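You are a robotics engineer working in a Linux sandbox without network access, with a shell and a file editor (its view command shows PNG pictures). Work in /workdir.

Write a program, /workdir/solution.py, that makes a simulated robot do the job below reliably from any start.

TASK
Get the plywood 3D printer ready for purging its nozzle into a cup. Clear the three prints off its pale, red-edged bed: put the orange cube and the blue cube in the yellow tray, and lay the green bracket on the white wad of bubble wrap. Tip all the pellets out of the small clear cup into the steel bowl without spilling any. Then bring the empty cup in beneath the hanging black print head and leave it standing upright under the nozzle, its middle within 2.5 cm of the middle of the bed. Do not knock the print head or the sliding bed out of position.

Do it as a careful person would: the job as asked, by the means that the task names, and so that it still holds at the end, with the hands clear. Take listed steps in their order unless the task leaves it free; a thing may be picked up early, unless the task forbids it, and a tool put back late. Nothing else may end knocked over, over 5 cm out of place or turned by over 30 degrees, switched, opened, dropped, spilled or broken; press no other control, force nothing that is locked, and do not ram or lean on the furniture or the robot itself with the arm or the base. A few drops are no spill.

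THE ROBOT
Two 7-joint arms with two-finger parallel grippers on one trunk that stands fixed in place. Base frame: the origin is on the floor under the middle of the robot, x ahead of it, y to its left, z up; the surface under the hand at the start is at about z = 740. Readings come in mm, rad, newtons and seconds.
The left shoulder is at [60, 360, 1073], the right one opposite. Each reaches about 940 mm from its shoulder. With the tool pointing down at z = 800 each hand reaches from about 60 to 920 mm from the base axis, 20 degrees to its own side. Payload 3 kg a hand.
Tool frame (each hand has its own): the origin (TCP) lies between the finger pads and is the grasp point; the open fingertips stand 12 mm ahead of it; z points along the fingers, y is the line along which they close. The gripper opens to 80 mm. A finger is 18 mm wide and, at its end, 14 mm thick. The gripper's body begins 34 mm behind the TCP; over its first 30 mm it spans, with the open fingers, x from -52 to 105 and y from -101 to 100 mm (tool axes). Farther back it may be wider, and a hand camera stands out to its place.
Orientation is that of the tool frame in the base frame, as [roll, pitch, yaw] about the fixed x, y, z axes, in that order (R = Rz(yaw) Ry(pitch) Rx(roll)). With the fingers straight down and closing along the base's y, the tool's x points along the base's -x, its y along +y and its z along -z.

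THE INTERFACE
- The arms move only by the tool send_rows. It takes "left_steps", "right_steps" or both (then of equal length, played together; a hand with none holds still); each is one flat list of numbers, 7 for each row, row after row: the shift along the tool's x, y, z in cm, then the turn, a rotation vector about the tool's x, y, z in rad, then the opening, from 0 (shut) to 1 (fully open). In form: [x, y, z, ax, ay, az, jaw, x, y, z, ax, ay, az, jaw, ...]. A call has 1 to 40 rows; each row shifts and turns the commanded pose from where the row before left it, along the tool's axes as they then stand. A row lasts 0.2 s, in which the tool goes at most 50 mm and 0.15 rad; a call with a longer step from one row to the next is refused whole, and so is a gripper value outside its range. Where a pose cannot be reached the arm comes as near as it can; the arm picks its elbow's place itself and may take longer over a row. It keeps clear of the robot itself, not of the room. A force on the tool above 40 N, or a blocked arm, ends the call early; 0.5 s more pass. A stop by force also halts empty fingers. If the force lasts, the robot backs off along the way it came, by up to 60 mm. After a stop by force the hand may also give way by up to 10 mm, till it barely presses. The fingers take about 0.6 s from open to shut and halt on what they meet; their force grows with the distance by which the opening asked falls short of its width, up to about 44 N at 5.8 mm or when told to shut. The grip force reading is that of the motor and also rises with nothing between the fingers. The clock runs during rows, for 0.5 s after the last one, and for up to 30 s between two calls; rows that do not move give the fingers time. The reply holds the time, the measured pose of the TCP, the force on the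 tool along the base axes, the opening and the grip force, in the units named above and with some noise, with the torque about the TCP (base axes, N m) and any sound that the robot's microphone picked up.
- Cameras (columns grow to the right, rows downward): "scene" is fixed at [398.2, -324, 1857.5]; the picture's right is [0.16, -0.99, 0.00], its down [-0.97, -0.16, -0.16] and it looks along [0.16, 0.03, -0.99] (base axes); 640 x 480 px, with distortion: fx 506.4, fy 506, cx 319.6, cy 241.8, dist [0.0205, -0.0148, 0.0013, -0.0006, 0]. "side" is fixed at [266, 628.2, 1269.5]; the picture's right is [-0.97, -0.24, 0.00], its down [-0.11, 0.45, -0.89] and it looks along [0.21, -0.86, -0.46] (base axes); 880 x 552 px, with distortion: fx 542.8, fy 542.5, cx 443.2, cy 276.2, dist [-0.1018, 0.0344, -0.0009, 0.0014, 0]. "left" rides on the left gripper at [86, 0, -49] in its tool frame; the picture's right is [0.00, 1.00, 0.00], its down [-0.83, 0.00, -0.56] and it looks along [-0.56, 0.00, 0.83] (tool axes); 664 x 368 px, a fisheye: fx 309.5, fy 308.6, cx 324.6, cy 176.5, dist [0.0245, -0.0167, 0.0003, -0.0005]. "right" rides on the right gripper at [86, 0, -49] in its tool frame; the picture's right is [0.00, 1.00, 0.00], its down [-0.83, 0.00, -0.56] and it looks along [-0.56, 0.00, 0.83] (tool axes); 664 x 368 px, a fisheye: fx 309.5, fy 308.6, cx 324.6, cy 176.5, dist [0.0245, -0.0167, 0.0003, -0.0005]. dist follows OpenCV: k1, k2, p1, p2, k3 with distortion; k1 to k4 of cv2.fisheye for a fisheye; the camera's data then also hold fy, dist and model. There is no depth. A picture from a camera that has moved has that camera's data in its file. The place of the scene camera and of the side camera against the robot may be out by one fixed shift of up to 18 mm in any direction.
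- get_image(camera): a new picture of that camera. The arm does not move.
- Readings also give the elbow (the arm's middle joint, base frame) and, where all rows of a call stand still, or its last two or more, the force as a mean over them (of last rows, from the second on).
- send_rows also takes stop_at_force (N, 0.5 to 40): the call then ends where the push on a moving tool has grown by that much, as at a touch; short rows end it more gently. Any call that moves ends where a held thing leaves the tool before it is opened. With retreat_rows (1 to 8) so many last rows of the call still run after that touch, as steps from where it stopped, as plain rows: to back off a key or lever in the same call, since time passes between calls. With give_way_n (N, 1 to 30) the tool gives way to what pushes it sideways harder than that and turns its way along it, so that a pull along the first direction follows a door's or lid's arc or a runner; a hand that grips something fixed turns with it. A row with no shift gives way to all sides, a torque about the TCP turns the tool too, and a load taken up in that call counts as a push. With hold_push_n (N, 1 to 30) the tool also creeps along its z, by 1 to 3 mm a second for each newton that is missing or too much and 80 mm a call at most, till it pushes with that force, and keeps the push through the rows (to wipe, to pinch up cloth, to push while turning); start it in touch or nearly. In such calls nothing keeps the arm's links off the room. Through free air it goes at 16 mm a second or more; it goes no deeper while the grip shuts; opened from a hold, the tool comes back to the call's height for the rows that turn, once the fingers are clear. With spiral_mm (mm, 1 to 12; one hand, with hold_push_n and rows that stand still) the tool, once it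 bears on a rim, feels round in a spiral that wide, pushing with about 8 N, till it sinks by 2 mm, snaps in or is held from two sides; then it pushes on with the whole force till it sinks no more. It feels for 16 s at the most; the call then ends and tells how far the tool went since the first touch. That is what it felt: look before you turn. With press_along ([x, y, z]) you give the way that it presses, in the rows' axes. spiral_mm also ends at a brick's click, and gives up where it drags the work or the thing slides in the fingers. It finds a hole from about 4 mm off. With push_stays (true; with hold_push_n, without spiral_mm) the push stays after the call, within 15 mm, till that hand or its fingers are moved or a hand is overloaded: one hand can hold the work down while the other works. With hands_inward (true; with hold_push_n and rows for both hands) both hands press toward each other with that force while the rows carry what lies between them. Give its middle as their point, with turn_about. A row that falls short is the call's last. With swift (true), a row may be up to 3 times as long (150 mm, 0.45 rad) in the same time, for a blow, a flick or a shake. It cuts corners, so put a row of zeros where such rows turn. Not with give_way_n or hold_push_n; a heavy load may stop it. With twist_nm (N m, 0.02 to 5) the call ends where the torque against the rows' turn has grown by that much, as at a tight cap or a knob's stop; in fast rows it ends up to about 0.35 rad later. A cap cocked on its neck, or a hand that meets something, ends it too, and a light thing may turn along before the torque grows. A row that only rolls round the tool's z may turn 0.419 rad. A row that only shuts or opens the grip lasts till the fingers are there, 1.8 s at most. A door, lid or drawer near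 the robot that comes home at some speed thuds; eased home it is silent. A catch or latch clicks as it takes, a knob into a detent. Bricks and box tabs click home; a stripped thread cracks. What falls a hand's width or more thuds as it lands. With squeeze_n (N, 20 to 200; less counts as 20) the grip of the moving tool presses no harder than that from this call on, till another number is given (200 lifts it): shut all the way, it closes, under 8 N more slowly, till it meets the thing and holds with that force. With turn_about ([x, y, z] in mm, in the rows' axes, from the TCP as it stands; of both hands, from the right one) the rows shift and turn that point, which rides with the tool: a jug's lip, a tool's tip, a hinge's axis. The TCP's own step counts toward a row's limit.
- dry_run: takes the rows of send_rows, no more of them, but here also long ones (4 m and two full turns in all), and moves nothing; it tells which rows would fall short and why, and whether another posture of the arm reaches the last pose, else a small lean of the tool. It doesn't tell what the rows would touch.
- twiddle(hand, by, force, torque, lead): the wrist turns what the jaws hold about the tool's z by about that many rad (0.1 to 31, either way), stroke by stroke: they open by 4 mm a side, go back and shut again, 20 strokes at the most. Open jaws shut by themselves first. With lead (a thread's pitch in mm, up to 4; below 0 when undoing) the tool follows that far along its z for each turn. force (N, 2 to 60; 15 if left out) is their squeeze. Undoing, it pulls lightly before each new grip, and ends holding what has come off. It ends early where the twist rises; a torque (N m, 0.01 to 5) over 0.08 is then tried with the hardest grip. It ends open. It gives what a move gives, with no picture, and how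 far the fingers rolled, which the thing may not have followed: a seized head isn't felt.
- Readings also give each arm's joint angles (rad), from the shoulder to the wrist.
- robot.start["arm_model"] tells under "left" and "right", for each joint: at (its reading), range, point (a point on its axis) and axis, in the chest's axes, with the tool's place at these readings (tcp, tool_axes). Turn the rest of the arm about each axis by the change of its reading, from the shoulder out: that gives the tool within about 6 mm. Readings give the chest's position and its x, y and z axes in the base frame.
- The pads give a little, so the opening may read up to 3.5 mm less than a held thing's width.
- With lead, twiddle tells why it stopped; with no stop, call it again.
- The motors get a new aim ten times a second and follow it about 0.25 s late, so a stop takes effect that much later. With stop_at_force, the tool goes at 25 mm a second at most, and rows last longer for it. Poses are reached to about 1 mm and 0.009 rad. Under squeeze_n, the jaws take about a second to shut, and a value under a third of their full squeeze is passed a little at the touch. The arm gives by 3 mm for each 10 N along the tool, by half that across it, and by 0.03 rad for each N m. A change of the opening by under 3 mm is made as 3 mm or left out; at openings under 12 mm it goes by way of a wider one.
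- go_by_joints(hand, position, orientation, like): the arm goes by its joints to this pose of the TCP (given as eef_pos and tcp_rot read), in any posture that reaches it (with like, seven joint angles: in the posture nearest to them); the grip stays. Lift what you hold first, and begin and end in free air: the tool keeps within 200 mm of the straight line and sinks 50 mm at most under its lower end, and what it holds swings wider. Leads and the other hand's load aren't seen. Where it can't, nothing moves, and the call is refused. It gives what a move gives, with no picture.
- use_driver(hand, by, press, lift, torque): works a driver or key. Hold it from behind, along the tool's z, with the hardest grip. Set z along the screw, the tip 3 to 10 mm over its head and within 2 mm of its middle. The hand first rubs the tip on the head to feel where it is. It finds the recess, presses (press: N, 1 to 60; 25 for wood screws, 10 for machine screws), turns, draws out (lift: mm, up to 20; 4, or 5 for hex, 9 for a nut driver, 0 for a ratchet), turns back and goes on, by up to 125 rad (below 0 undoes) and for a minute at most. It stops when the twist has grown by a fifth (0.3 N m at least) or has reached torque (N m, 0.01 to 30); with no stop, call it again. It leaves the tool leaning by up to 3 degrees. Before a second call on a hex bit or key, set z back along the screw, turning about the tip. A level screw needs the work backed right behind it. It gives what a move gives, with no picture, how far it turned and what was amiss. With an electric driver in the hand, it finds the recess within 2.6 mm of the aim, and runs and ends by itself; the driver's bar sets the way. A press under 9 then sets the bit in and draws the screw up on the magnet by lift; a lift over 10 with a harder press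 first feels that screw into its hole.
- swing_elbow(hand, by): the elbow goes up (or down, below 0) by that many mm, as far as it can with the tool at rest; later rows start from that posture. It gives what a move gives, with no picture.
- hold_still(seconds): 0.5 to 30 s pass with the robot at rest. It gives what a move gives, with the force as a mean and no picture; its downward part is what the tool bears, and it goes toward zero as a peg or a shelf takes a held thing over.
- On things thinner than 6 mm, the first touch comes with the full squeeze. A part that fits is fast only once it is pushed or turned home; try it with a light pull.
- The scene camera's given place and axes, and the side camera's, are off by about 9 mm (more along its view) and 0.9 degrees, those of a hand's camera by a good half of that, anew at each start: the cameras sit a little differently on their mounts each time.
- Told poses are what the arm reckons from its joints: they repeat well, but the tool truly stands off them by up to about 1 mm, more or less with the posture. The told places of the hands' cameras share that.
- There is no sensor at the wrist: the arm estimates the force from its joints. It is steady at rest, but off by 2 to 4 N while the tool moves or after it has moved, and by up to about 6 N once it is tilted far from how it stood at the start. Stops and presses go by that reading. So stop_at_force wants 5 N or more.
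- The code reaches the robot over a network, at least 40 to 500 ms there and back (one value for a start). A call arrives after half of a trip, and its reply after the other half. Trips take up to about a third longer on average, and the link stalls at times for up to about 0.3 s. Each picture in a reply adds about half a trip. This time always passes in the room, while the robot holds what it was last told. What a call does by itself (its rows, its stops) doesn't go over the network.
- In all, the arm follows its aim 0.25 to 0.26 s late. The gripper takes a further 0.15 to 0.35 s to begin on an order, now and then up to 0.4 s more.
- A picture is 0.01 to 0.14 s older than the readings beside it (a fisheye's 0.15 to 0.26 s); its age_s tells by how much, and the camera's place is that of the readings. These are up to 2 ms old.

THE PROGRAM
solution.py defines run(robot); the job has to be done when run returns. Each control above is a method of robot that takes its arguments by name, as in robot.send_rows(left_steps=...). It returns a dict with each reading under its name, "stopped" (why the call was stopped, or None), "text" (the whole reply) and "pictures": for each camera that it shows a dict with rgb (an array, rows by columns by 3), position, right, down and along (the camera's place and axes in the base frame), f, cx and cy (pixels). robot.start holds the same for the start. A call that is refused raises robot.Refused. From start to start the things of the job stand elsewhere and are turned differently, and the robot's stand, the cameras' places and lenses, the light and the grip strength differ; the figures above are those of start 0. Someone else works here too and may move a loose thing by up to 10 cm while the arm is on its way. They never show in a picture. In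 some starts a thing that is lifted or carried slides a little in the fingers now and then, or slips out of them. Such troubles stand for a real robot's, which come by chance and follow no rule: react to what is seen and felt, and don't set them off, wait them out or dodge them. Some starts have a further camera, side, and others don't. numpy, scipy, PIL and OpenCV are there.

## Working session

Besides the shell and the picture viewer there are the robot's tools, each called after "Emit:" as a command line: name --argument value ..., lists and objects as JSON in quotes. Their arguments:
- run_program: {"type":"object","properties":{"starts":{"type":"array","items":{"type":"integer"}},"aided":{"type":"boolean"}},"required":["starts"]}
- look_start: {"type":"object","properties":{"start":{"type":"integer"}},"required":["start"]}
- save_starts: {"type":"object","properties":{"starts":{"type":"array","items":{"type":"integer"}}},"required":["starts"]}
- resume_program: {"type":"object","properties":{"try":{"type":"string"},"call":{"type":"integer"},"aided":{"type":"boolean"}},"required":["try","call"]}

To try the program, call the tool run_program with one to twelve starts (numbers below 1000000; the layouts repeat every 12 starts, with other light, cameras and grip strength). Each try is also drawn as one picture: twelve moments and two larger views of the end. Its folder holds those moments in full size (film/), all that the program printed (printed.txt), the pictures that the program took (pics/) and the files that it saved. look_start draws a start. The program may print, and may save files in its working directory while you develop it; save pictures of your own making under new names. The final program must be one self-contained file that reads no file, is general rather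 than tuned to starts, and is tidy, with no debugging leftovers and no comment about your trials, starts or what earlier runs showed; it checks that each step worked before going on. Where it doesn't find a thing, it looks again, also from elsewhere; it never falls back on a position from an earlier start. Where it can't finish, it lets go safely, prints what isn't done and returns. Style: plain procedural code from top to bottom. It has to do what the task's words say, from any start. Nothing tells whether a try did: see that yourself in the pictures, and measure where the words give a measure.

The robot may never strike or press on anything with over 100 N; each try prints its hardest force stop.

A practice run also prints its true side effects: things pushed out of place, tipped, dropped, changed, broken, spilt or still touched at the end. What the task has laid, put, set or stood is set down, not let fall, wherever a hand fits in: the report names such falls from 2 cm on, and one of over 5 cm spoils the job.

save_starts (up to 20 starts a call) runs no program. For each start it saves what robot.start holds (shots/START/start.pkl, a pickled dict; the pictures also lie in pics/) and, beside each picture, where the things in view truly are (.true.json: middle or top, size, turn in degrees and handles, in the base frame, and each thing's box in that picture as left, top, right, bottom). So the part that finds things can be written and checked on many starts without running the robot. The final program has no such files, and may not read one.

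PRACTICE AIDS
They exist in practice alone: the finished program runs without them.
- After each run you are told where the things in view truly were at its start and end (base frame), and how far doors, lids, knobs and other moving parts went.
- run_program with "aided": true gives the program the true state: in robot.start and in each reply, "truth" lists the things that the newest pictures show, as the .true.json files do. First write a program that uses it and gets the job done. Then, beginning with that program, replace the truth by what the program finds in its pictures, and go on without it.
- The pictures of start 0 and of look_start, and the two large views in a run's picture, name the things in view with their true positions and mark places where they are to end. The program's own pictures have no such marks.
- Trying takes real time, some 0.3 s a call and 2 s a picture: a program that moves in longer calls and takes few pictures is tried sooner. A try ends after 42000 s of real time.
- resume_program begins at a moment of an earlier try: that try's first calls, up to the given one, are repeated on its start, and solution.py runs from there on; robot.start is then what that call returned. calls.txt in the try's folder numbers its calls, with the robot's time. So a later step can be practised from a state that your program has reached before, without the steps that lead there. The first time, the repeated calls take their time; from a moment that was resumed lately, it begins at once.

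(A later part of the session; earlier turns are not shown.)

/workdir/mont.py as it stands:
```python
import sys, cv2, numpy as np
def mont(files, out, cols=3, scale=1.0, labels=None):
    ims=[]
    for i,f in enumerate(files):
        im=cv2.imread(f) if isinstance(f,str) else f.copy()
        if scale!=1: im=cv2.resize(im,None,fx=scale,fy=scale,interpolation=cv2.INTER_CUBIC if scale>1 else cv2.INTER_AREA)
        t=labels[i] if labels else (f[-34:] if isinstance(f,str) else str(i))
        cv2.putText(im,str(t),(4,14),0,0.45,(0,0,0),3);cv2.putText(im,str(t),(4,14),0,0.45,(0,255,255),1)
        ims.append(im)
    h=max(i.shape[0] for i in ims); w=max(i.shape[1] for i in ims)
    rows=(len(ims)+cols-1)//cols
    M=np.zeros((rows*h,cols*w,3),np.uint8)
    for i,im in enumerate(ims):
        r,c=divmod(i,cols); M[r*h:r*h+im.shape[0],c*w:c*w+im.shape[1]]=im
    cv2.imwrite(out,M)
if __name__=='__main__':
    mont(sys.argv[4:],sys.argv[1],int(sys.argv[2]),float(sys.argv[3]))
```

```bash
cd /workdir && cat src/d_job.py
```

```text
# ---------------------------------------------------------------- looking for things

def look_at(job, place, distance, leeway=30, headings=(0, 720), side=UP):
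    """Look at a place from about that distance and that side; give the names of what the hand camera sees."""
    beside_cup = job["held"] == "cup"

    def poses(heading, pitch, lean, far, across, back):
        axes = attitude(heading, pitch, lean)
        back, aside = np.radians(back), np.radians(across + np.sign(across) * 25 * beside_cup)
        sight = np.c_[-np.sin(back) * np.cos(aside), np.sin(aside), np.cos(back) * np.cos(aside)]
        sight = np.einsum("nij,nj->ni", axes, sight)
        cost = (over(np.degrees(np.arccos(-sight @ side)), leeway) / 15) ** 2 + (far - 1) ** 2
        cost += free_space(furniture(job), place - sight * np.reshape((30, 60, 90), (3, 1, 1)), TABLE).min(1) < 8
        tcp = place - sight * distance * far[:, None] - axes @ CAMERA
        return [(tcp, axes)], cost + (lean / 60) ** 2 + (across / 60) ** 2 + (over(880, tcp[:, 2]) / 20) ** 2

    if job["held"] is None:
        set_fingers(job, 80)
    ranges = [headings, (-15, 0 if beside_cup else 55), (-15, 15), (0.7, 1.3), (-15, 15), (24, 38)]
    load = [*load_balls(job), (0, 0, 0, 30, 60)]  # with more room round the fingertips
    travel(job, choose_posture(job, poses, ranges, obstacles(job), job["width"], load, 250)[0])
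    return look(job)


def survey(job):
    """Take the hand well clear, and look the whole table over from there."""
    def poses(heading, pitch, x, y):
        tcp = job["bed"]["at"] + np.c_[x - 290, y + 260, 0 * x + 250]
        return [(tcp, attitude(heading, pitch))], ((heading - 180) ** 2 + x ** 2 + y ** 2) / 200 ** 2

    set_fingers(job, 80)
    ranges = [(170, 190), (18, 24), (-40, 40), (-40, 40)]
    travel(job, choose_posture(job, poses, ranges, obstacles(job), 80, (), 100)[0])
    look(job)


def find_bed(job):
    """Find the bed, turning the hand for other views if need be; then measure it from two more sides."""
    first = joints(job)
    for roll in 0.5, -0.5, 0:
        if locate_bed(job):
            break
        swing(job, first + roll * np.eye(7)[6])
    else:
        raise RuntimeError("it is not to be seen")
    look(job)
    views = [job["view"]]
    for x, y, distance, headings in (-20, 0, 250, (30, 110)), (-70, -30, 160, (240, 340)):
        look_at(job, from_bed(job, x, y), distance, 35, headings)
        views.append(job["view"])
        calibrate(job, views)


def find_things(job):
    survey(job)
    for name in SIZE:
        find(job, name)


def known(job, name):
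    return name in job["things"] and bool(job["things"][name]["views"])


def find(job, name):
    """Make sure that a thing's place is known: look where it last was, then over the bed and the table."""
    places = [job["things"][name]["at"]] * 2 if name in job["things"] else []
    places += [from_bed(job, x, y) - UP * z for x, y, z in
               ((-330, 330, 72), (-330, 560, 72), (-20, 0, 0), (-380, 40, 50),
                (-190, 120, 72), (-230, -60, 72), (-80, 240, 72))]
    for count, place in enumerate(places * 2):
        if known(job, name):
            return
        try:
            look_at(job, place, (280, 200)[count % 2], (20, 40)[count // len(places)])
        except RuntimeError as trouble:
            print(f"Looking for the {name}: {trouble}.")
    if not known(job, name):
        raise RuntimeError(f"the {name} is nowhere to be seen")


def sides_to_raise(job, name):
    """The side that a fallen thing has its top on, if any; for a cube whose Z is hidden, all, the least seen first."""
    find(job, name)
    thing = job["things"][name]
    if name in ("bracket", "cup"):
        return [side_toward(thing, thing["top"])] if thing["top"][2] < 0.5 else []
    views = list(thing["views"])
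    for count in range(6):
        faces = np.r_[[UP], level(thing["turn"] % 90 + np.arange(0, 360, 90), 1)]
        likeness, detail = np.transpose([[letter_on(job, view, thing, face) for face in faces] for view in views])
        likeness, detail = (likeness * (detail > 0.5)).max(1), detail.max(1)
        if likeness.max() > 0.7:
            return [faces[likeness.argmax()]] if likeness.argmax() else []
        if count == 0 or count < len(faces) and detail[count] < 0.6:
            side = (UP + faces[count]) / np.linalg.norm(UP + faces[count])
            if name in look_at(job, thing["at"] + UP * thing["size"][2] / 2, 190, 15, side=side):
                thing, views = job["things"][name], views + [job["view"]]
            elif count == 0:
                thing["views"] = []
                raise RuntimeError(f"the {name} is not where it was")
    return list(faces[1 + np.argsort(detail[1:])])


def side_toward(thing, way):
    """The normal of that side of a thing which faces most nearly this way."""
    return max(level(thing["turn"] + np.arange(0, 360, 90), 1), key=way.dot)


def symmetry(job, name):
    """The turn after which a thing looks the same again, as it now lies."""
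    return SYMMETRY[name] if job["things"][name]["size"] == SIZE[name] else 360


def approach(job, name, plan, tolerance):
    """Go to the last posture of plan() and look; plan anew as long as the thing is not where it was taken to be.

    The planned joint angles come back, with the thing's shift since they were planned.
    """
    held = job["held"]
    for _ in range(5):
        find(job, name)
        if job["held"] != held:
            raise RuntimeError(f"the {held} is no longer in the hand")
        before, q = job["things"][name], plan()
        travel(job, q[-1])
        if name not in look(job):
            job["things"][name]["views"] = []
            continue
        now = job["things"][name]
        shift, turned = now["at"] - before["at"], wrap(now["turn"] - before["turn"], symmetry(job, name))
        if np.linalg.norm(shift) < tolerance and abs(turned) < 10 and now["size"] == before["size"]:
            return q, shift
    raise RuntimeError(f"the place of the {name} stays unsure")


# ---------------------------------------------------------------- handling things

def opening_for(thing):
    return min(thing["size"][0] + 24, 80)


def plan_grasp(job, name):
    """Joint angles from the grasp of a thing back to a pose clear above it."""
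    thing, boxes = job["things"][name], obstacles(job, name)
    size, turn = thing["size"], thing["turn"]
    by_rim = name == "cup" and size == SIZE[name]
    heights = (31, 36) if name == "cup" else (LOWEST, size[2] + 4)

    def poses(heading, pitch, lean, height, slant):
        askew, hold, cost = wrap(heading - turn - 90, min(symmetry(job, name), 180)), thing["at"], 0.05 * slant ** 2
        if by_rim:
            # With the camera's side low, raising it later tips the cup away from the hand's body.
            hold, cost = hold + level(heading, 4), cost + ((pitch + 48) / 20) ** 2
        else:
            cost += (lean / 20) ** 2 + (pitch / 130) ** 2 + ((height - heights[0]) / 20) ** 2
        if name == "bracket":
            # It is taken by the edges of its upright plate or, where there is no room for that, by the plate's top.
            by_top = (abs(askew) > 50) & (size[2] >= 40)
            askew, height = np.where(by_top, wrap(askew, 90), askew), np.where(by_top, size[2] + 2, height)
            hold = hold + level(turn, 0, np.where(by_top, size[1] / 2 - 2, 15 * (size[1] < 50)))
            # Where the wad lies close to the shoulder, a slanted hand spares the arm a tight fold there.
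            reach = np.linalg.norm((job["things"]["wad"]["at"] - job["arm"]["point"][0])[:2])
            fold = np.interp(reach, (260, 330), (1.5, 0.25))
            cost += 0.5 * by_top + (askew / 28) ** 6 + fold * over(1, abs(pitch) / 28) ** 2
        way_out = 50 * (UP - level(heading, np.tan(np.radians(pitch * slant))))
        passing = free_space(boxes, thing["at"] + way_out / 2, thing["at"][2])
        cost += np.tanh((askew / 25) ** 2) + (over(np.hypot(*size[:2]) / 2 - 8 * (name == "cup"), passing) / 10) ** 2
        axes = attitude(heading, pitch, lean)
        return [(hold + UP * height[:, None] + way_out * part, axes) for part in (0, 0.45, 1)], cost

    ranges = [(-52, -25), (0, 0), (64, 64)] if by_rim else [(-32, 62), (-22, 22), heights]
    return choose_posture(job, poses, [(0, 720), *ranges, (0, 1)], boxes, opening_for(thing))


def plan_roll(job, name, side):
    """The same for a thing that is to come up with this side: the hand leans toward it, to lean the other way later."""
    thing = job["things"][name]
    side = side_toward(thing, side)
    along, low, high = {"bracket": (-13, LOWEST, 24), "cup": (22, 34, 35)}.get(name, (4, LOWEST, 24))
    hold, bearing = thing["at"] + side * along, np.degrees(np.arctan2(side[1], side[0]))

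    def poses(further, height):
        axes = attitude(bearing + 180 * (further > 0), further + np.where(further > 0, 44, -20))
        cost = ((16 - abs(further)) / 30) ** 2 + ((height - low) / 20) ** 2
        return [(hold + UP * (height[:, None] + lift), axes) for lift in (0, 22, 50)], cost

    return choose_posture(job, poses, [(-16, 16), (low, high)], obstacles(job, name), opening_for(thing))


def can_roll(job, name, side):
    try:
        plan_roll(job, name, side)
    except RuntimeError:
        return False
    return True


def pick(job, name, side=None):
    """Grasp a thing and lift it. If a side is given, it is to be set down with that side up."""
    def plan():
        set_fingers(job, opening_for(job["things"][name]))
        return plan_grasp(job, name) if side is None else plan_roll(job, name, side)

    # The cup tapers, so its width tells whether a fallen one is held by its open end.
    narrowest, squeeze = (55 if side is None else 60, 20) if name == "cup" else (2, 200)
    q, shift = approach(job, name, plan, 5)
    thing, target, above = job["things"][name], forward(job["arm"], q)[0][0] + shift, tool(job)[0]
    if np.linalg.norm(shift) > 2:
        slide(job, above + shift)
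    slide(job, target, 5, stop_at_force=10)
    reached = np.linalg.norm(tool(job)[0] - target) < 6
    if reached:
        set_fingers(job, 0, squeeze_n=squeeze)
    if not reached or not narrowest < job["width"] < opening_for(thing) - 6:
        set_fingers(job, min(opening_for(thing) + 4, 80))
        slide(job, above, 10)
        thing["views"] = []
        raise RuntimeError("the grasp missed" if reached else "the fingers met something")
    tcp, axes = tool(job)
    # A thing that lies flat against the pads has turned with them; one that is held by its corners has not.
    kept = (1, job["width"] > thing["size"][0] + 1.5, 1)
    top, under_weight = UP, thing["at"] + level(thing["turn"], 0, 7 * (name == "bracket"))
    if side is not None:
        top = side_toward(thing, side)
        under_weight = thing["at"] + (UP * thing["size"][2] - top * SIZE[name][2]) / 2
    upward = top @ axes * kept
    job.update({"held": name, "held width": job["width"], "upward": upward / np.linalg.norm(upward),
                "foot": (under_weight - tcp) @ axes * (1, name == "bracket", 1),
                "facing": level(thing["turn"], 1) @ axes})
    job["set down"].discard(name)
    slide(job, above, 8)


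def plan_setting(job, middle, turn, reach, most_tilt=20, headings=(0, 720)):
    """Joint angles from setting the held thing down, within reach (x, y) of middle, back to a pose above."""
    size, boxes, upward = job["things"][job["held"]]["size"], obstacles(job), job["upward"]
    pitch, lean = np.degrees([np.arcsin(upward[0]), np.arctan2(-upward[1], -upward[2])])
    radius = size[0] / 2 if job["held"] == "cup" else np.hypot(*size[:2]) / 2

    def poses(heading, tilt, x, y):
        axes, spot = attitude(heading, pitch + tilt, lean), middle + level(turn, x, y)
        tcp = spot + UP * size[1] / 2 * abs(np.sin(np.radians(tilt)))[:, None] - axes @ job["foot"]
        tcp[:, 2] = np.maximum(tcp[:, 2], middle[2] + LOWEST)
        cost = 0.6 * (tilt / most_tilt) ** 2 + 0.1 * (x / reach[0]) ** 2 + 0.1 * (y / reach[1]) ** 2
        cost += (over(radius + 14, free_space(boxes, spot + UP * 10, middle[2])) / 10) ** 2
        cost += (over(job["bed"]["at"][0] + TABLE_FRONT + 45, spot[:, 0]) / 30) ** 2
        return [(tcp + UP * height, axes) for height in (0, 25, 55)], cost

    tilts = (0, 0) if job["foot"] @ upward < -50 else (-most_tilt, most_tilt)  # a tall thing has to come down level
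    ranges = [headings, tilts, (-reach[0], reach[0]), (-reach[1], reach[1])]
    return choose_posture(job, poses, ranges, boxes, min(job["width"] + 18, 80))


def set_down(job, target):
    """Lower the TCP to target, or till the held thing touches; let go, rise and look at it."""
    name, above = job["held"], tool(job)[0]
    if not slide(job, target + UP * 14, 5, stop_at_force=9):
        slide(job, target, 2, stop_at_force=7)
    tcp, axes = tool(job)
    # A thing that has slid down in the fingers touches early, but not by more than they overlapped it.
    if tcp[2] - target[2] > job["things"][name]["size"][2] + axes[2] @ job["foot"] + 14:
        slide(job, above, 10)
        raise RuntimeError("something is in the way")
    job["held"], facing = None, axes @ job["facing"]
    job["things"][name].update(at=tcp + axes @ job["foot"], turn=np.degrees(np.arctan2(facing[1], facing[0])), views=[])
    job["set down"].add(name)
    set_fingers(job, min(job["width"] + 18, 80))
    slide(job, np.r_[tcp[:2], above[2]], 10)
    if name == "cup" or name not in look(job):
        look_at(job, job["things"][name]["at"] + UP * SIZE[name][2] / 2, 200, 20)
    find(job, name)


def put(job, middle, reach, *limits):
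    """Carry the held thing to a place within reach (x, y) of middle, and set it down."""
    q = plan_setting(job, middle, job["bed"]["turn"], reach, *limits)
    travel(job, q[-1])
    set_down(job, forward(job["arm"], q)[0][0])


def put_aside(job):
    """Set whatever is still held down on a free spot of the table."""
    if job["held"]:
        put(job, np.r_[from_bed(job, -290, 380)[:2], TABLE], (140, 200), 60)


def lies_on(job, name, support):
    if not (known(job, name) and support in job["things"]):
        return False
    thing, under = job["things"][name], job["things"][support]
    offset = level(-under["turn"], *(thing["at"] - under["at"])[:2])
    return all(abs(offset[:2]) < np.array(under["size"][:2]) / 2 - 12)


def stand_up(job, name):
    """If a thing has fallen over, bring it back on to its foot on the bed, by a quarter turn at a time."""
    for _ in range(6):
        headings = (0, 720)
        if job["held"] is None:
            sides = sides_to_raise(job, name)
            if not sides:
                return
            side = next((side for side in sides if can_roll(job, name, side)), None)
            pick(job, name, side)
            if side is None:  # there is no room to roll it where it lay: put it with that side toward the open front
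                across = tool(job)[1][:, 1]
                headings = np.add((230, 290), np.degrees(np.arctan2(np.cross(sides[0], across)[2], sides[0] @ across)))
        put(job, from_bed(job, -70), (20, 80), 26, headings)
    raise RuntimeError(f"the {name} does not come upright")


def clear_print(job, name, support):
    """Take a print to the tray or the wad, and see that it lies there."""
    def plan():
        under, limits = job["things"][support], ((55, 25), 20) if support == "tray" else ((12, 2), 4)
        middle = under["at"] + (4, 0, FLOOR[support])  # a little to the side away from the table's edge
        return plan_setting(job, middle, under["turn"], *limits)

    if job["held"] is None:
        find(job, support)
        find(job, name)
        if name in job["set down"] and lies_on(job, name, support):
            return
        attempt(job, f"Righting the {name}", 3, stand_up, name)
    if job["held"] is None:
        pick(job, name)
    q, shift = approach(job, support, plan, 8)
    set_down(job, forward(job["arm"], q)[0][0] + shift)
    if not lies_on(job, name, support):
        raise RuntimeError(f"the {name} has not come to lie on the {support}")


def plan_pour(job):
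    """Joint angles from the cup fully tipped over the bowl back to a pose beside the bowl that shows it."""
    bowl, upward = job["things"]["bowl"]["at"] + UP * SIZE["bowl"][2], job["upward"]
    pitch = np.degrees(np.arctan2(upward[0], -upward[2])) + 8 * job["poured"]  # a second pour is steeper
    lip = job["foot"] + upward * SIZE["cup"][2] + np.cross((0, 1, 0), upward) * SIZE["cup"][0] / 2

    def poses(heading, higher, side):
        stops = []
        for tipped, height, aside in POUR[::-1]:
            axes = attitude(heading, pitch + tipped)
            over_bowl = bowl + level(heading, 15, aside * np.sign(side)) + UP * (height + higher[:, None])
            stops.append((over_bowl - axes @ lip, axes))
        return stops, (higher / 25) ** 2

    ranges = [(0, 720), (0, 35), (-1, 1)]
    return choose_posture(job, poses, ranges, obstacles(job), job["width"], load_balls(job), 300)


def pour(job):
    """Tip the pellets into the bowl, and see that none is left in the cup."""
    if job["held"] is None:
        for name in "bowl", "cup":
            if name not in look_at(job, job["things"][name]["at"] + UP * 40, 230):
                job["things"][name]["views"] = []
                find(job, name)
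        if sides_to_raise(job, "cup") and not job["poured"]:
            raise RuntimeError("the cup has fallen over with the pellets in it")
        stand_up(job, "cup")
        pick(job, "cup")
    q = approach(job, "bowl", lambda: plan_pour(job), 6)[0]
    beside, _, above, *tipping = q[::-1]
    for posture in above, tipping[0]:
        swing(job, posture)
    for start, end in zip(tipping, tipping[1:]):
        swing(job, (start + end) / 2)
        swing(job, end)
    command(job, "hold_still", seconds=1.5)
    job["poured"] = True
    for posture in tipping[1], above, beside:
        swing(job, posture)
    look(job)
    tcp, axes = tool(job)
    if flecks(job, tcp + axes @ (job["foot"] + 18 * job["upward"]), 19) > 0.45:
        raise RuntimeError("there are still pellets in the cup")
    if flecks(job, job["things"]["bowl"]["at"] + UP * 8, 30) < 4:
        raise RuntimeError("no pellets are to be seen in the bowl")
    job["emptied"] = True


def cup_stands(job):
    cup = job["things"].get("cup")
    return known(job, "cup") and cup["top"][2] > 0.5 and np.linalg.norm(cup["at"] - job["bed"]["at"]) < 19


def stand_cup(job):
    """Stand the cup under the nozzle, which hangs a little before the bed's middle, and see that it is there."""
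    if job["held"] is None:
        stand_up(job, "cup")
        if cup_stands(job):
            return
        pick(job, "cup")
    put(job, from_bed(job, -5), (1, 1))
    if not cup_stands(job):
        raise RuntimeError("the cup does not stand in the middle of the bed")


# ---------------------------------------------------------------- the job

def attempt(job, what, tries, step, *arguments):
    """Do a step, and again while it goes wrong. Tell whether it worked."""
    for _ in range(tries):
        try:
            step(job, *arguments)
            return True
        except RuntimeError as trouble:
            print(f"{what}: {trouble}.")
    return False


def undone(job):
    steps = [f"{name} to the {support}" for name, support in PRINTS.items() if not lies_on(job, name, support)]
    return steps + ["pellets into the bowl"] * (not job["emptied"]) + ["cup under the nozzle"] * (not cup_stands(job))


def do_steps(job):
    """Go through the steps in their order, as far as they work; what is found done is passed over."""
    for name, support in PRINTS.items():
        if not attempt(job, f"Clearing the {name}", 5, clear_print, name, support):
            if not attempt(job, "Letting go", 3, put_aside):
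                return
    if all(lies_on(job, *pair) for pair in PRINTS.items()) and (job["emptied"] or attempt(job, "Pouring", 4, pour)):
        attempt(job, "Standing the cup", 5, stand_cup)


def run(robot):
    job = {"robot": robot, "reply": robot.start, "arm": arm_model(robot.start, "right"), "things": {}, "held": None,
           "opening": 80.0, "width": robot.start["right_gripper_width"], "white": np.ones(3), "mount": np.zeros(6),
           "set down": set(), "slipped": set(), "poured": False, "emptied": False}
    if (attempt(job, "Making room", 2, make_room) and attempt(job, "Finding the bed", 3, find_bed)
            and attempt(job, "Finding the things", 2, find_things)):
        # A further round is for a print that the others had hemmed in, or for what someone has moved since.
        for _ in range(3):
            before = undone(job)
            do_steps(job)
            clear = attempt(job, "Letting go", 3, put_aside) and attempt(job, "Withdrawing", 2, survey)
            if not clear or undone(job) in ([], before):
                break
    print("Not done: " + "; ".join(undone(job)) if undone(job) else "Done.")
```

View /workdir/runs/028_start136/film.png

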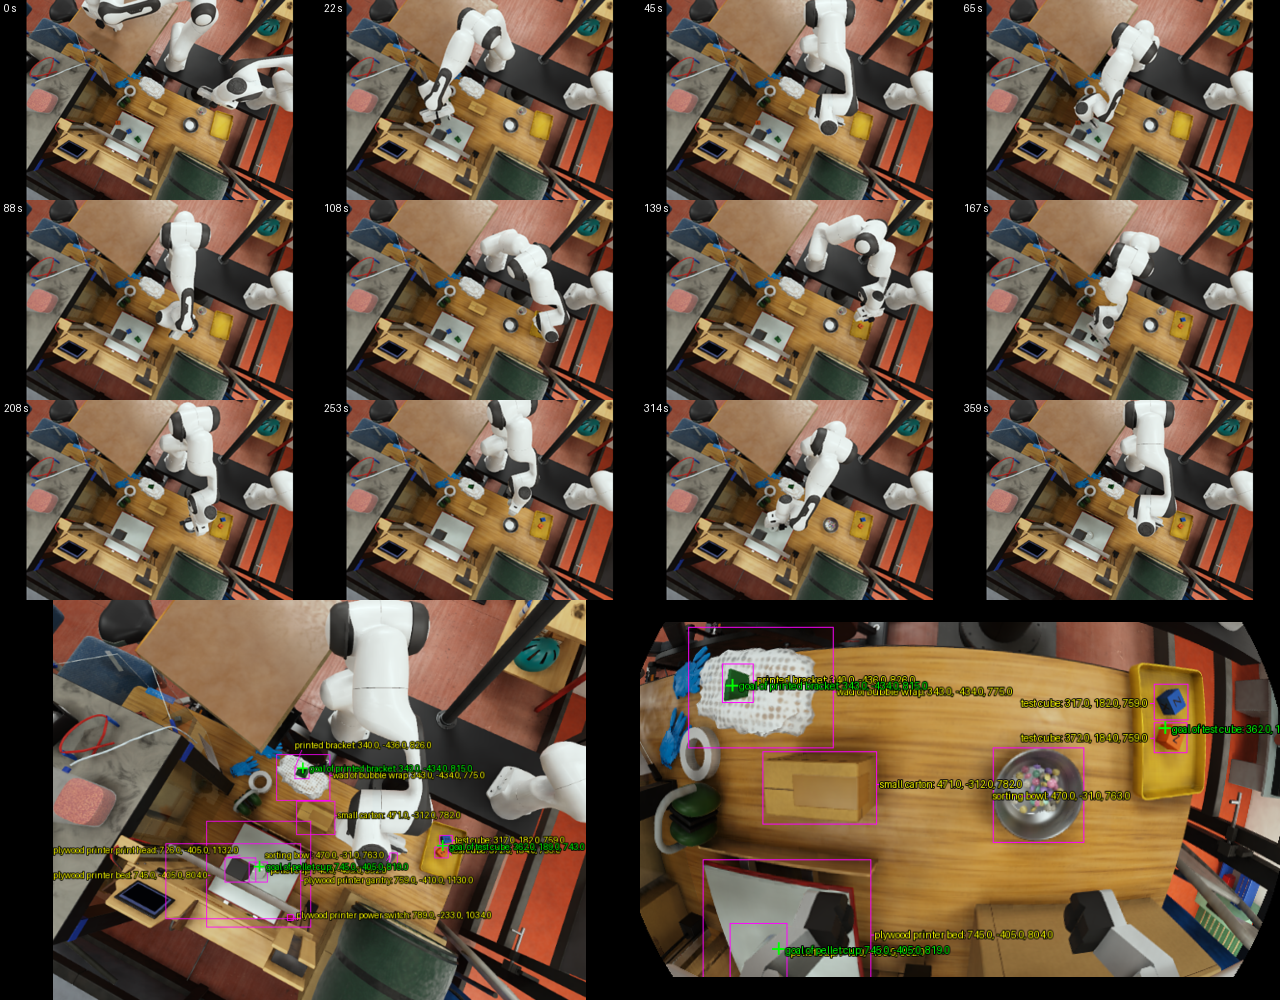

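```bash
cd /workdir && ls runs/028_start142/pics | grep png | tail -8; cut -c1-220 runs/028_start136/calls.txt | tail -62
```

```text
146_right.png
154_right.png
165_right.png
186_right.png
203_right.png
210_right.png
229_right.png
237_right.png
152 263.5 s go_by_joints
153 264.5 s go_by_joints
154 265.5 s go_by_joints
155 266.5 s go_by_joints
156 267.4 s go_by_joints
157 268.4 s go_by_joints
158 270.6 s hold_still
159 272.0 s go_by_joints
160 273.5 s go_by_joints
161 274.8 s go_by_joints
162 276.1 s go_by_joints
163 277.8 s go_by_joints
164 279.0 s hold_still
165 279.1 s get_image
166 281.7 s go_by_joints
167 283.2 s go_by_joints
168 284.5 s go_by_joints
169 285.8 s go_by_joints
170 287.4 s go_by_joints
171 289.8 s send_rows
172 292.0 s send_rows
173 293.5 s send_rows
174 295.3 s send_rows
175 297.5 s go_by_joints
176 298.9 s go_by_joints
177 300.3 s go_by_joints
178 302.3 s go_by_joints
179 303.7 s go_by_joints
180 305.2 s go_by_joints
181 306.3 s hold_still
182 306.5 s get_image
183 309.8 s go_by_joints
184 311.1 s go_by_joints
185 312.2 s go_by_joints
186 314.3 s go_by_joints
187 316.2 s go_by_joints
188 317.3 s hold_still
189 317.5 s get_image
190 321.2 s send_rows
191 324.1 s send_rows
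192 326.2 s send_rows
193 328.8 s go_by_joints
194 331.1 s go_by_joints
195 333.6 s send_rows
196 335.9 s send_rows
197 337.5 s send_rows
198 339.3 s send_rows
199 340.9 s go_by_joints
200 342.1 s go_by_joints
201 343.4 s go_by_joints
202 344.6 s go_by_joints
203 346.0 s go_by_joints
204 347.2 s go_by_joints
205 348.6 s go_by_joints
206 349.8 s hold_still
207 349.9 s get_image
208 353.3 s go_by_joints
209 354.8 s go_by_joints
210 356.3 s go_by_joints
211 357.9 s go_by_joints
212 359.0 s hold_still
213 359.2 s get_image
```

```bash
cd /workdir && python3 mont.py tmp/m.png 3 0.8 runs/028_start136/pics/{216,224,244}_right.png runs/028_start142/pics/{203,210,229}_right.png
```

```text
(no output)
```

View /workdir/tmp/m.png

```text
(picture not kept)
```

```bash
cd /workdir && cat > solution.py <<'E'
def run(robot):
    print(robot.start["right_eef_pos"], robot.start["right_tcp_rot"], robot.start["right_gripper_width"], robot.start["right_wrist_force"])
    for camera in "scene", "right":
        reply = robot.get_image(camera=camera)
        print(camera, [t for t in reply.get("truth", []) if "cup" in str(t)][:1])
E
```

```text
(no output)
```

Emit:
resume_program --try "028_start136" --call 174 --aided true

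```text
start 136: the program ran to its end; ended at 296 s after 2 calls; force stops 0; side effects: none; picture: runs/029_start136/film.png
truly, at the start (base frame, mm): test cube middle [697.0, -522.0, 827.0], turned 120.0 degrees; kitting tray floor top [362.0, 189.0, 743.0], turned 8.0 degrees; test cube middle [716.0, -421.0, 827.0], turned -35.0 degrees; printed bracket middle [738.0, -337.0, 832.0], turned 154.0 degrees; wad of bubble wrap middle [337.0, -434.0, 775.0], turned -98.0 degrees; pellet cup middle [337.0, -1.0, 780.0], turned 36.0 degrees; sorting bowl middle [470.0, -31.0, 763.0], turned 74.0 degrees; plywood printer bed middle [745.0, -405.0, 804.0], slid to 60.0 (shut -60.0, open 60.0); bike desk middle [128.0, -700.0, 1136.0], slid to -0.0 (shut 0.0, open 100.0); enclosure left door middle [412.0, -809.0, 964.0], turned to 41.0 degrees (shut 0.0, open 120.0); filament feed tube middle [536.0, -729.0, 1250.0]; bike desk clamp knob middle [90.0, -643.0, 847.0], turned to 180.0 degrees (shut 0.0, open 180.0); safety glasses middle [599.0, -850.0, 1262.0], turned -20.0 degrees; bike resistance knob middle [90.0, -818.0, 819.0], turned to 0.0 degrees (shut 0.0, open 270.0); padded envelope middle [478.0, -925.0, 885.0], turned -90.0 degrees; kitting tray middle [362.0, 189.0, 755.0], turned 8.0 degrees
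truly, at the end (base frame, mm): test cube middle [372.0, 184.0, 759.0], turned -109.0 degrees; kitting tray floor top [362.0, 189.0, 743.0], turned 8.0 degrees; test cube middle [317.0, 182.0, 759.0], turned 39.0 degrees; printed bracket middle [340.0, -436.0, 826.0], turned 3.0 degrees; wad of bubble wrap middle [343.0, -434.0, 775.0], turned -97.0 degrees; pellet cup middle [740.0, -405.0, 852.0], turned 136.0 degrees; sorting bowl middle [470.0, -31.0, 763.0], turned 74.0 degrees; plywood printer bed middle [745.0, -405.0, 804.0], slid to 60.0 (shut -60.0, open 60.0); plywood printer gantry middle [759.0, -410.0, 1130.0], slid to 240.0 (shut 0.0, open 250.0); plywood printer print head middle [726.0, -405.0, 1132.0], slid to 0.0 (shut -120.0, open 120.0); plywood printer power switch middle [789.0, -233.0, 1034.0], turned to -0.0 degrees (shut 0.0, open 50.0); ear muffs middle [535.0, -573.0, 809.0], turned -20.0 degrees; small carton middle [471.0, -312.0, 782.0], turned -90.0 degrees; plywood printer home button middle [795.0, -545.0, 1237.0], slid to -0.0 (shut 0.0, open 3.0); tape roll middle [436.0, -578.0, 752.0], turned -90.0 degrees
truly, parts that move: plywood printer bed slides from -60 (shut) to 60 (open) mm: 60 at the start, 60 to 60 on the way, 60 at the end; bike desk slides from 0 (shut) to 100 (open) mm: -0 at the start, -0 to -0 on the way, -0 at the end; enclosure left door turns from 0 (shut) to 120 (open) degrees: 41 at the start, 41 to 41 on the way, 41 at the end; bike desk clamp knob turns from 0 (shut) to 180 (open) degrees: 180 at the start, 180 to 180 on the way, 180 at the end; bike resistance knob turns from 0 (shut) to 270 (open) degrees: 0 at the start, 0 to 0 on the way, 0 at the end; plywood printer print head slides from -120 (shut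) to 120 (open) mm: 0 at the start, 0 to 0 on the way, 0 at the end; plywood printer gantry slides from 0 (shut) to 250 (open) mm: 240 at the start, 240 to 240 on the way, 240 at the end; plywood printer power switch turns from 0 (shut) to 50 (open) degrees: -0 at the start, -0 to -0 on the way, -0 at the end
[736.5, -402.2, 931.4] [-3.138, 0.819, 2.545] 80.1 [-2.2, 0.3, -2.6]
scene [{'name': 'pellet cup', 'centre': [740.0, -405.0, 852.0], 'size': [64.0, 62.0, 80.0], 'yaw': 136.0, 'tilt': 0, 'foot_top_z': [812.0, 892.0]}]
right [{'name': 'pellet cup', 'centre': [740.0, -405.0, 852.0], 'size': [64.0, 62.0, 80.0], 'yaw': 136.0, 'tilt': 0, 'foot_top_z': [812.0, 892.0]}]
```

Emit:
resume_program --try "028_start136" --call 175 --aided true

```text
start 136: the program ran to its end; ended at 298 s after 2 calls; force stops 0; side effects: none; picture: runs/030_start136/film.png
truly, at the start (base frame, mm): test cube middle [697.0, -522.0, 827.0], turned 120.0 degrees; kitting tray floor top [362.0, 189.0, 743.0], turned 8.0 degrees; test cube middle [716.0, -421.0, 827.0], turned -35.0 degrees; printed bracket middle [738.0, -337.0, 832.0], turned 154.0 degrees; wad of bubble wrap middle [337.0, -434.0, 775.0], turned -98.0 degrees; pellet cup middle [337.0, -1.0, 780.0], turned 36.0 degrees; sorting bowl middle [470.0, -31.0, 763.0], turned 74.0 degrees; plywood printer bed middle [745.0, -405.0, 804.0], slid to 60.0 (shut -60.0, open 60.0); bike desk middle [128.0, -700.0, 1136.0], slid to -0.0 (shut 0.0, open 100.0); enclosure left door middle [412.0, -809.0, 964.0], turned to 41.0 degrees (shut 0.0, open 120.0); filament feed tube middle [536.0, -729.0, 1250.0]; bike desk clamp knob middle [90.0, -643.0, 847.0], turned to 180.0 degrees (shut 0.0, open 180.0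); safety glasses middle [599.0, -850.0, 1262.0], turned -20.0 degrees; bike resistance knob middle [90.0, -818.0, 819.0], turned to 0.0 degrees (shut 0.0, open 270.0); padded envelope middle [478.0, -925.0, 885.0], turned -90.0 degrees; kitting tray middle [362.0, 189.0, 755.0], turned 8.0 degrees
truly, at the end (base frame, mm): test cube middle [372.0, 184.0, 759.0], turned -109.0 degrees; kitting tray floor top [362.0, 189.0, 743.0], turned 8.0 degrees; test cube middle [317.0, 182.0, 759.0], turned 39.0 degrees; printed bracket middle [340.0, -436.0, 826.0], turned 3.0 degrees; wad of bubble wrap middle [343.0, -434.0, 775.0], turned -97.0 degrees; pellet cup middle [740.0, -405.0, 852.0], turned 136.0 degrees; sorting bowl middle [470.0, -31.0, 763.0], turned 74.0 degrees; plywood printer bed middle [745.0, -405.0, 804.0], slid to 60.0 (shut -60.0, open 60.0); plywood printer power switch middle [789.0, -233.0, 1034.0], turned to -0.0 degrees (shut 0.0, open 50.0); plywood printer print head middle [726.0, -405.0, 1132.0], slid to 0.0 (shut -120.0, open 120.0); small carton middle [471.0, -312.0, 782.0], turned -90.0 degrees; plywood printer gantry middle [759.0, -410.0, 1130.0], slid to 240.0 (shut 0.0, open 250.0); ear muffs middle [535.0, -573.0, 809.0], turned -20.0 degrees; tape roll middle [436.0, -578.0, 752.0], turned -90.0 degrees; plywood printer home button middle [795.0, -545.0, 1237.0], slid to -0.0 (shut 0.0, open 3.0); camping carton middle [845.0, 70.0, 849.0], turned -90.0 degrees
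truly, parts that move: plywood printer bed slides from -60 (shut) to 60 (open) mm: 60 at the start, 60 to 60 on the way, 60 at the end; bike desk slides from 0 (shut) to 100 (open) mm: -0 at the start, -0 to -0 on the way, -0 at the end; enclosure left door turns from 0 (shut) to 120 (open) degrees: 41 at the start, 41 to 41 on the way, 41 at the end; bike desk clamp knob turns from 0 (shut) to 180 (open) degrees: 180 at the start, 180 to 180 on the way, 180 at the end; bike resistance knob turns from 0 (shut) to 270 (open) degrees: 0 at the start, 0 to 0 on the way, 0 at the end; plywood printer gantry slides from 0 (shut) to 250 (open) mm: 240 at the start, 240 to 240 on the way, 240 at the end; plywood printer print head slides from -120 (shut) to 120 (open) mm: 0 at the start, 0 to 0 on the way, 0 at the end; plywood printer power switch turns from 0 (shut) to 50 (open) degrees: -0 at the start, -0 to -0 on the way, -0 at the end
[684.1, -334.5, 903.8] [-2.669, 0.41, -2.894] 80.1 [-1.5, 0.9, -0.6]
scene [{'name': 'pellet cup', 'centre': [740.0, -405.0, 852.0], 'size': [64.0, 62.0, 80.0], 'yaw': 136.0, 'tilt': 0, 'foot_top_z': [812.0, 892.0]}]
right [{'name': 'pellet cup', 'centre': [740.0, -405.0, 852.0], 'size': [64.0, 62.0, 80.0], 'yaw': 136.0, 'tilt': 0, 'foot_top_z': [812.0, 892.0]}]
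```

Emit:
resume_program --try "028_start136" --call 177 --aided true

```text
start 136: the program ran to its end; ended at 301 s after 2 calls; force stops 0; side effects: none; picture: runs/031_start136/film.png
truly, at the start (base frame, mm): test cube middle [697.0, -522.0, 827.0], turned 120.0 degrees; kitting tray floor top [362.0, 189.0, 743.0], turned 8.0 degrees; test cube middle [716.0, -421.0, 827.0], turned -35.0 degrees; printed bracket middle [738.0, -337.0, 832.0], turned 154.0 degrees; wad of bubble wrap middle [337.0, -434.0, 775.0], turned -98.0 degrees; pellet cup middle [337.0, -1.0, 780.0], turned 36.0 degrees; sorting bowl middle [470.0, -31.0, 763.0], turned 74.0 degrees; plywood printer bed middle [745.0, -405.0, 804.0], slid to 60.0 (shut -60.0, open 60.0); bike desk middle [128.0, -700.0, 1136.0], slid to -0.0 (shut 0.0, open 100.0); enclosure left door middle [412.0, -809.0, 964.0], turned to 41.0 degrees (shut 0.0, open 120.0); filament feed tube middle [536.0, -729.0, 1250.0]; bike desk clamp knob middle [90.0, -643.0, 847.0], turned to 180.0 degrees (shut 0.0, open 180.0); safety glasses middle [599.0, -850.0, 1262.0], turned -20.0 degrees; bike resistance knob middle [90.0, -818.0, 819.0], turned to 0.0 degrees (shut 0.0, open 270.0); padded envelope middle [478.0, -925.0, 885.0], turned -90.0 degrees; kitting tray middle [362.0, 189.0, 755.0], turned 8.0 degrees
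truly, at the end (base frame, mm): test cube middle [372.0, 184.0, 759.0], turned -109.0 degrees; kitting tray floor top [362.0, 189.0, 743.0], turned 8.0 degrees; test cube middle [317.0, 182.0, 759.0], turned 39.0 degrees; printed bracket middle [340.0, -436.0, 826.0], turned 3.0 degrees; wad of bubble wrap middle [343.0, -434.0, 775.0], turned -97.0 degrees; pellet cup middle [740.0, -405.0, 852.0], turned 136.0 degrees; sorting bowl middle [470.0, -31.0, 763.0], turned 74.0 degrees; plywood printer bed middle [745.0, -405.0, 804.0], slid to 60.0 (shut -60.0, open 60.0); small carton middle [471.0, -312.0, 782.0], turned -90.0 degrees; plywood printer power switch middle [789.0, -233.0, 1034.0], turned to -0.0 degrees (shut 0.0, open 50.0); plywood printer print head middle [726.0, -405.0, 1132.0], slid to 0.0 (shut -120.0, open 120.0); plywood printer gantry middle [759.0, -410.0, 1130.0], slid to 240.0 (shut 0.0, open 250.0); ear muffs middle [535.0, -573.0, 809.0], turned -20.0 degrees; tape roll middle [436.0, -578.0, 752.0], turned -90.0 degrees; camping carton middle [845.0, 70.0, 849.0], turned -90.0 degrees
truly, parts that move: plywood printer bed slides from -60 (shut) to 60 (open) mm: 60 at the start, 60 to 60 on the way, 60 at the end; bike desk slides from 0 (shut) to 100 (open) mm: -0 at the start, -0 to -0 on the way, -0 at the end; enclosure left door turns from 0 (shut) to 120 (open) degrees: 41 at the start, 41 to 41 on the way, 41 at the end; bike desk clamp knob turns from 0 (shut) to 180 (open) degrees: 180 at the start, 180 to 180 on the way, 180 at the end; bike resistance knob turns from 0 (shut) to 270 (open) degrees: 0 at the start, 0 to 0 on the way, 0 at the end; plywood printer gantry slides from 0 (shut) to 250 (open) mm: 240 at the start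, 240 to 240 on the way, 240 at the end; plywood printer print head slides from -120 (shut) to 120 (open) mm: 0 at the start, 0 to 0 on the way, 0 at the end; plywood printer power switch turns from 0 (shut) to 50 (open) degrees: -0 at the start, -0 to -0 on the way, -0 at the end
[613.0, -264.6, 878.5] [-2.745, -0.061, -2.218] 80.1 [0.0, -0.1, -1.0]
scene [{'name': 'pellet cup', 'centre': [740.0, -405.0, 852.0], 'size': [64.0, 62.0, 80.0], 'yaw': 136.0, 'tilt': 0, 'foot_top_z': [812.0, 892.0]}]
right [{'name': 'pellet cup', 'centre': [740.0, -405.0, 852.0], 'size': [64.0, 62.0, 80.0], 'yaw': 136.0, 'tilt': 0, 'foot_top_z': [812.0, 892.0]}]
```

Emit:
resume_program --try "028_start136" --call 178 --aided true

```text
start 136: the program ran to its end; ended at 303 s after 2 calls; force stops 0; side effects: none; picture: runs/032_start136/film.png
truly, at the start (base frame, mm): test cube middle [697.0, -522.0, 827.0], turned 120.0 degrees; kitting tray floor top [362.0, 189.0, 743.0], turned 8.0 degrees; test cube middle [716.0, -421.0, 827.0], turned -35.0 degrees; printed bracket middle [738.0, -337.0, 832.0], turned 154.0 degrees; wad of bubble wrap middle [337.0, -434.0, 775.0], turned -98.0 degrees; pellet cup middle [337.0, -1.0, 780.0], turned 36.0 degrees; sorting bowl middle [470.0, -31.0, 763.0], turned 74.0 degrees; plywood printer bed middle [745.0, -405.0, 804.0], slid to 60.0 (shut -60.0, open 60.0); bike desk middle [128.0, -700.0, 1136.0], slid to -0.0 (shut 0.0, open 100.0); enclosure left door middle [412.0, -809.0, 964.0], turned to 41.0 degrees (shut 0.0, open 120.0); filament feed tube middle [536.0, -729.0, 1250.0]; bike desk clamp knob middle [90.0, -643.0, 847.0], turned to 180.0 degrees (shut 0.0, open 180.0); safety glasses middle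 [599.0, -850.0, 1262.0], turned -20.0 degrees; bike resistance knob middle [90.0, -818.0, 819.0], turned to 0.0 degrees (shut 0.0, open 270.0); padded envelope middle [478.0, -925.0, 885.0], turned -90.0 degrees; kitting tray middle [362.0, 189.0, 755.0], turned 8.0 degrees
truly, at the end (base frame, mm): test cube middle [372.0, 184.0, 759.0], turned -109.0 degrees; kitting tray floor top [362.0, 189.0, 743.0], turned 8.0 degrees; test cube middle [317.0, 182.0, 759.0], turned 39.0 degrees; printed bracket middle [340.0, -436.0, 826.0], turned 3.0 degrees; wad of bubble wrap middle [343.0, -434.0, 775.0], turned -97.0 degrees; pellet cup middle [740.0, -405.0, 852.0], turned 136.0 degrees; sorting bowl middle [470.0, -31.0, 763.0], turned 74.0 degrees; plywood printer bed middle [745.0, -405.0, 804.0], slid to 60.0 (shut -60.0, open 60.0); small carton middle [471.0, -312.0, 782.0], turned -90.0 degrees; plywood printer power switch middle [789.0, -233.0, 1034.0], turned to -0.0 degrees (shut 0.0, open 50.0); plywood printer print head middle [726.0, -405.0, 1132.0], slid to 0.0 (shut -120.0, open 120.0); plywood printer gantry middle [759.0, -410.0, 1130.0], slid to 240.0 (shut 0.0, open 250.0); ear muffs middle [535.0, -573.0, 809.0], turned -20.0 degrees; tape roll middle [436.0, -578.0, 752.0], turned -90.0 degrees; used glove middle [410.0, -665.0, 749.0], turned 140.0 degrees; camping carton middle [845.0, 70.0, 849.0], turned -90.0 degrees
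truly, parts that move: plywood printer bed slides from -60 (shut) to 60 (open) mm: 60 at the start, 60 to 60 on the way, 60 at the end; bike desk slides from 0 (shut) to 100 (open) mm: -0 at the start, -0 to -0 on the way, -0 at the end; enclosure left door turns from 0 (shut) to 120 (open) degrees: 41 at the start, 41 to 41 on the way, 41 at the end; bike desk clamp knob turns from 0 (shut) to 180 (open) degrees: 180 at the start, 180 to 180 on the way, 180 at the end; bike resistance knob turns from 0 (shut) to 270 (open) degrees: 0 at the start, 0 to 0 on the way, 0 at the end; plywood printer gantry slides from 0 (shut) to 250 (open) mm: 240 at the start, 240 to 240 on the way, 240 at the end; plywood printer print head slides from -120 (shut) to 120 (open) mm: 0 at the start, 0 to 0 on the way, 0 at the end; plywood printer power switch turns from 0 (shut) to 50 (open) degrees: -0 at the start, -0 to -0 on the way, -0 at the end
[637.7, -318.7, 890.3] [-2.721, -0.426, -1.508] 80.1 [-1.9, 1.2, -0.8]
scene [{'name': 'pellet cup', 'centre': [740.0, -405.0, 852.0], 'size': [64.0, 62.0, 80.0], 'yaw': 136.0, 'tilt': 0, 'foot_top_z': [812.0, 892.0]}]
right [{'name': 'pellet cup', 'centre': [740.0, -405.0, 852.0], 'size': [64.0, 62.0, 80.0], 'yaw': 136.0, 'tilt': 0, 'foot_top_z': [812.0, 892.0]}]
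```

Emit:
resume_program --try "028_start136" --call 179 --aided true

```text
start 136: the program ran to its end; ended at 304 s after 2 calls; force stops 0; side effects: none; picture: runs/033_start136/film.png
truly, at the start (base frame, mm): test cube middle [697.0, -522.0, 827.0], turned 120.0 degrees; kitting tray floor top [362.0, 189.0, 743.0], turned 8.0 degrees; test cube middle [716.0, -421.0, 827.0], turned -35.0 degrees; printed bracket middle [738.0, -337.0, 832.0], turned 154.0 degrees; wad of bubble wrap middle [337.0, -434.0, 775.0], turned -98.0 degrees; pellet cup middle [337.0, -1.0, 780.0], turned 36.0 degrees; sorting bowl middle [470.0, -31.0, 763.0], turned 74.0 degrees; plywood printer bed middle [745.0, -405.0, 804.0], slid to 60.0 (shut -60.0, open 60.0); bike desk middle [128.0, -700.0, 1136.0], slid to -0.0 (shut 0.0, open 100.0); enclosure left door middle [412.0, -809.0, 964.0], turned to 41.0 degrees (shut 0.0, open 120.0); filament feed tube middle [536.0, -729.0, 1250.0]; bike desk clamp knob middle [90.0, -643.0, 847.0], turned to 180.0 degrees (shut 0.0, open 180.0); safety glasses middle [599.0, -850.0, 1262.0], turned -20.0 degrees; bike resistance knob middle [90.0, -818.0, 819.0], turned to 0.0 degrees (shut 0.0, open 270.0); padded envelope middle [478.0, -925.0, 885.0], turned -90.0 degrees; kitting tray middle [362.0, 189.0, 755.0], turned 8.0 degrees
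truly, at the end (base frame, mm): test cube middle [372.0, 184.0, 759.0], turned -109.0 degrees; kitting tray floor top [362.0, 189.0, 743.0], turned 8.0 degrees; test cube middle [317.0, 182.0, 759.0], turned 39.0 degrees; printed bracket middle [340.0, -436.0, 826.0], turned 3.0 degrees; wad of bubble wrap middle [343.0, -434.0, 775.0], turned -97.0 degrees; pellet cup middle [673.0, -399.0, 852.0], turned 133.0 degrees; sorting bowl middle [470.0, -31.0, 763.0], turned 74.0 degrees; plywood printer bed middle [745.0, -405.0, 804.0], slid to 60.0 (shut -60.0, open 60.0); plywood printer power switch middle [789.0, -233.0, 1034.0], turned to -0.0 degrees (shut 0.0, open 50.0); small carton middle [471.0, -312.0, 782.0], turned -90.0 degrees; plywood printer print head middle [726.0, -405.0, 1132.0], slid to 0.0 (shut -120.0, open 120.0); plywood printer gantry middle [759.0, -410.0, 1130.0], slid to 240.0 (shut 0.0, open 250.0); ear muffs middle [535.0, -573.0, 809.0], turned -20.0 degrees; tape roll middle [436.0, -578.0, 752.0], turned -90.0 degrees; plywood printer home button middle [795.0, -545.0, 1237.0], slid to -0.0 (shut 0.0, open 3.0); used glove middle [410.0, -665.0, 749.0], turned 140.0 degrees
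truly, parts that move: plywood printer bed slides from -60 (shut) to 60 (open) mm: 60 at the start, 60 to 60 on the way, 60 at the end; bike desk slides from 0 (shut) to 100 (open) mm: -0 at the start, -0 to -0 on the way, -0 at the end; enclosure left door turns from 0 (shut) to 120 (open) degrees: 41 at the start, 41 to 41 on the way, 41 at the end; bike desk clamp knob turns from 0 (shut) to 180 (open) degrees: 180 at the start, 180 to 180 on the way, 180 at the end; bike resistance knob turns from 0 (shut) to 270 (open) degrees: 0 at the start, 0 to 0 on the way, 0 at the end; plywood printer gantry slides from 0 (shut) to 250 (open) mm: 240 at the start, 240 to 240 on the way, 240 at the end; plywood printer print head slides from -120 (shut) to 120 (open) mm: 0 at the start, 0 to 0 on the way, 0 at the end; plywood printer power switch turns from 0 (shut) to 50 (open) degrees: -0 at the start, -0 to -0 on the way, -0 at the end
[649.7, -345.3, 910.1] [-2.848, -0.651, -1.112] 80.1 [-2.0, 2.0, -1.4]
scene [{'name': 'pellet cup', 'centre': [673.0, -399.0, 852.0], 'size': [64.0, 62.0, 80.0], 'yaw': 133.0, 'tilt': 0, 'foot_top_z': [812.0, 892.0]}]
right [{'name': 'pellet cup', 'centre': [673.0, -399.0, 852.0], 'size': [64.0, 62.0, 80.0], 'yaw': 133.0, 'tilt': 0, 'foot_top_z': [812.0, 892.0]}]
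```

```bash
cd /workdir && cp tmp/final_v3.py solution.py && md5sum solution.py && python3 - <<'E'
import numpy as np
from scipy.spatial.transform import Rotation as R, Slerp
a,b=np.array([637.7,-318.7,890.3]),np.array([649.7,-345.3,910.1])
S=Slerp([0,1],R.from_euler('xyz',[[-2.721,-0.426,-1.508],[-2.848,-0.651,-1.112]]))
def box(x,y,z): return np.array(np.meshgrid(np.linspace(*x,20),np.linspace(*y,20),np.linspace(*z,8))).reshape(3,-1).T
P=np.r_[box((-52,105),(-101,100),(-64,-34)),box((-9,9),(-54,54),(-34,12))]
for t in np.linspace(0,1,6):
    W=S(t).apply(P)+a+(b-a)*t
    dr=np.maximum(np.hypot(W[:,0]-740,W[:,1]+405)-32,0); dz=np.maximum(W[:,2]-892,0)
    print(round(t,1), np.hypot(dr,dz).min().round(1))
E
ls runs/032_start136/pics runs/033_start136/pics; python3 mont.py tmp/m.png 2 0.9 $(ls runs/032_start136/pics/*right.png | tail -1) $(ls runs/033_start136/pics/*right.png | tail -1)
```

```text
6ccc67c449d523fd30c47b9385cc3eef  solution.py
0.0 67.7
0.2 66.3
0.4 65.2
0.6 63.6
0.8 61.7
1.0 59.5
runs/032_start136/pics:
214_scene.json
214_scene.png
215_right.json
215_right.png

runs/033_start136/pics:
216_scene.json
216_scene.png
217_right.json
217_right.png
```

View /workdir/tmp/m.png

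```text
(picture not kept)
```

```bash
cd /workdir && cmp solution.py runs/028_start143/solution.py && echo "same as tested" && python3 -c "import solution; print(callable(solution.run))" && grep -nE "truth|open\(|pickle|imwrite|DEV|np\.load|np\.save" solution.py; head -20 solution.py
```

```text
same as tested
True
"""Clear the printer's bed, empty the pellet cup into the bowl and stand the cup under the nozzle.

The right arm does the work and finds the things with its hand camera; the left arm waits aside.
Lengths are in mm, joint angles in rad and all other angles in degrees.
A step that goes wrong raises RuntimeError, and is then tried again from a fresh look.
"""
import cv2
import numpy as np
from scipy.optimize import least_squares
from scipy.spatial.transform import Rotation

TABLE, BED = 740.0, 812.0
TABLE_FRONT = -480.0
UP = np.array([0.0, 0.0, 1.0])
CAMERA = np.array([86.0, 0.0, -49.0])
LOWEST = 19.0  # the least height of the TCP at which the fingertips keep off the sliding bed
PRINTS = {"orange cube": "tray", "blue cube": "tray", "bracket": "wad"}
SIZE = {"orange cube": (30, 30, 30), "blue cube": (30, 30, 30), "bracket": (30, 44, 40), "cup": (64, 64, 80),
        "bowl": (120, 120, 46), "tray": (200, 140, 30), "wad": (230, 130, 70)}
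# What shows of each thing, as level sections: length, width, radius of the corners and height.
```

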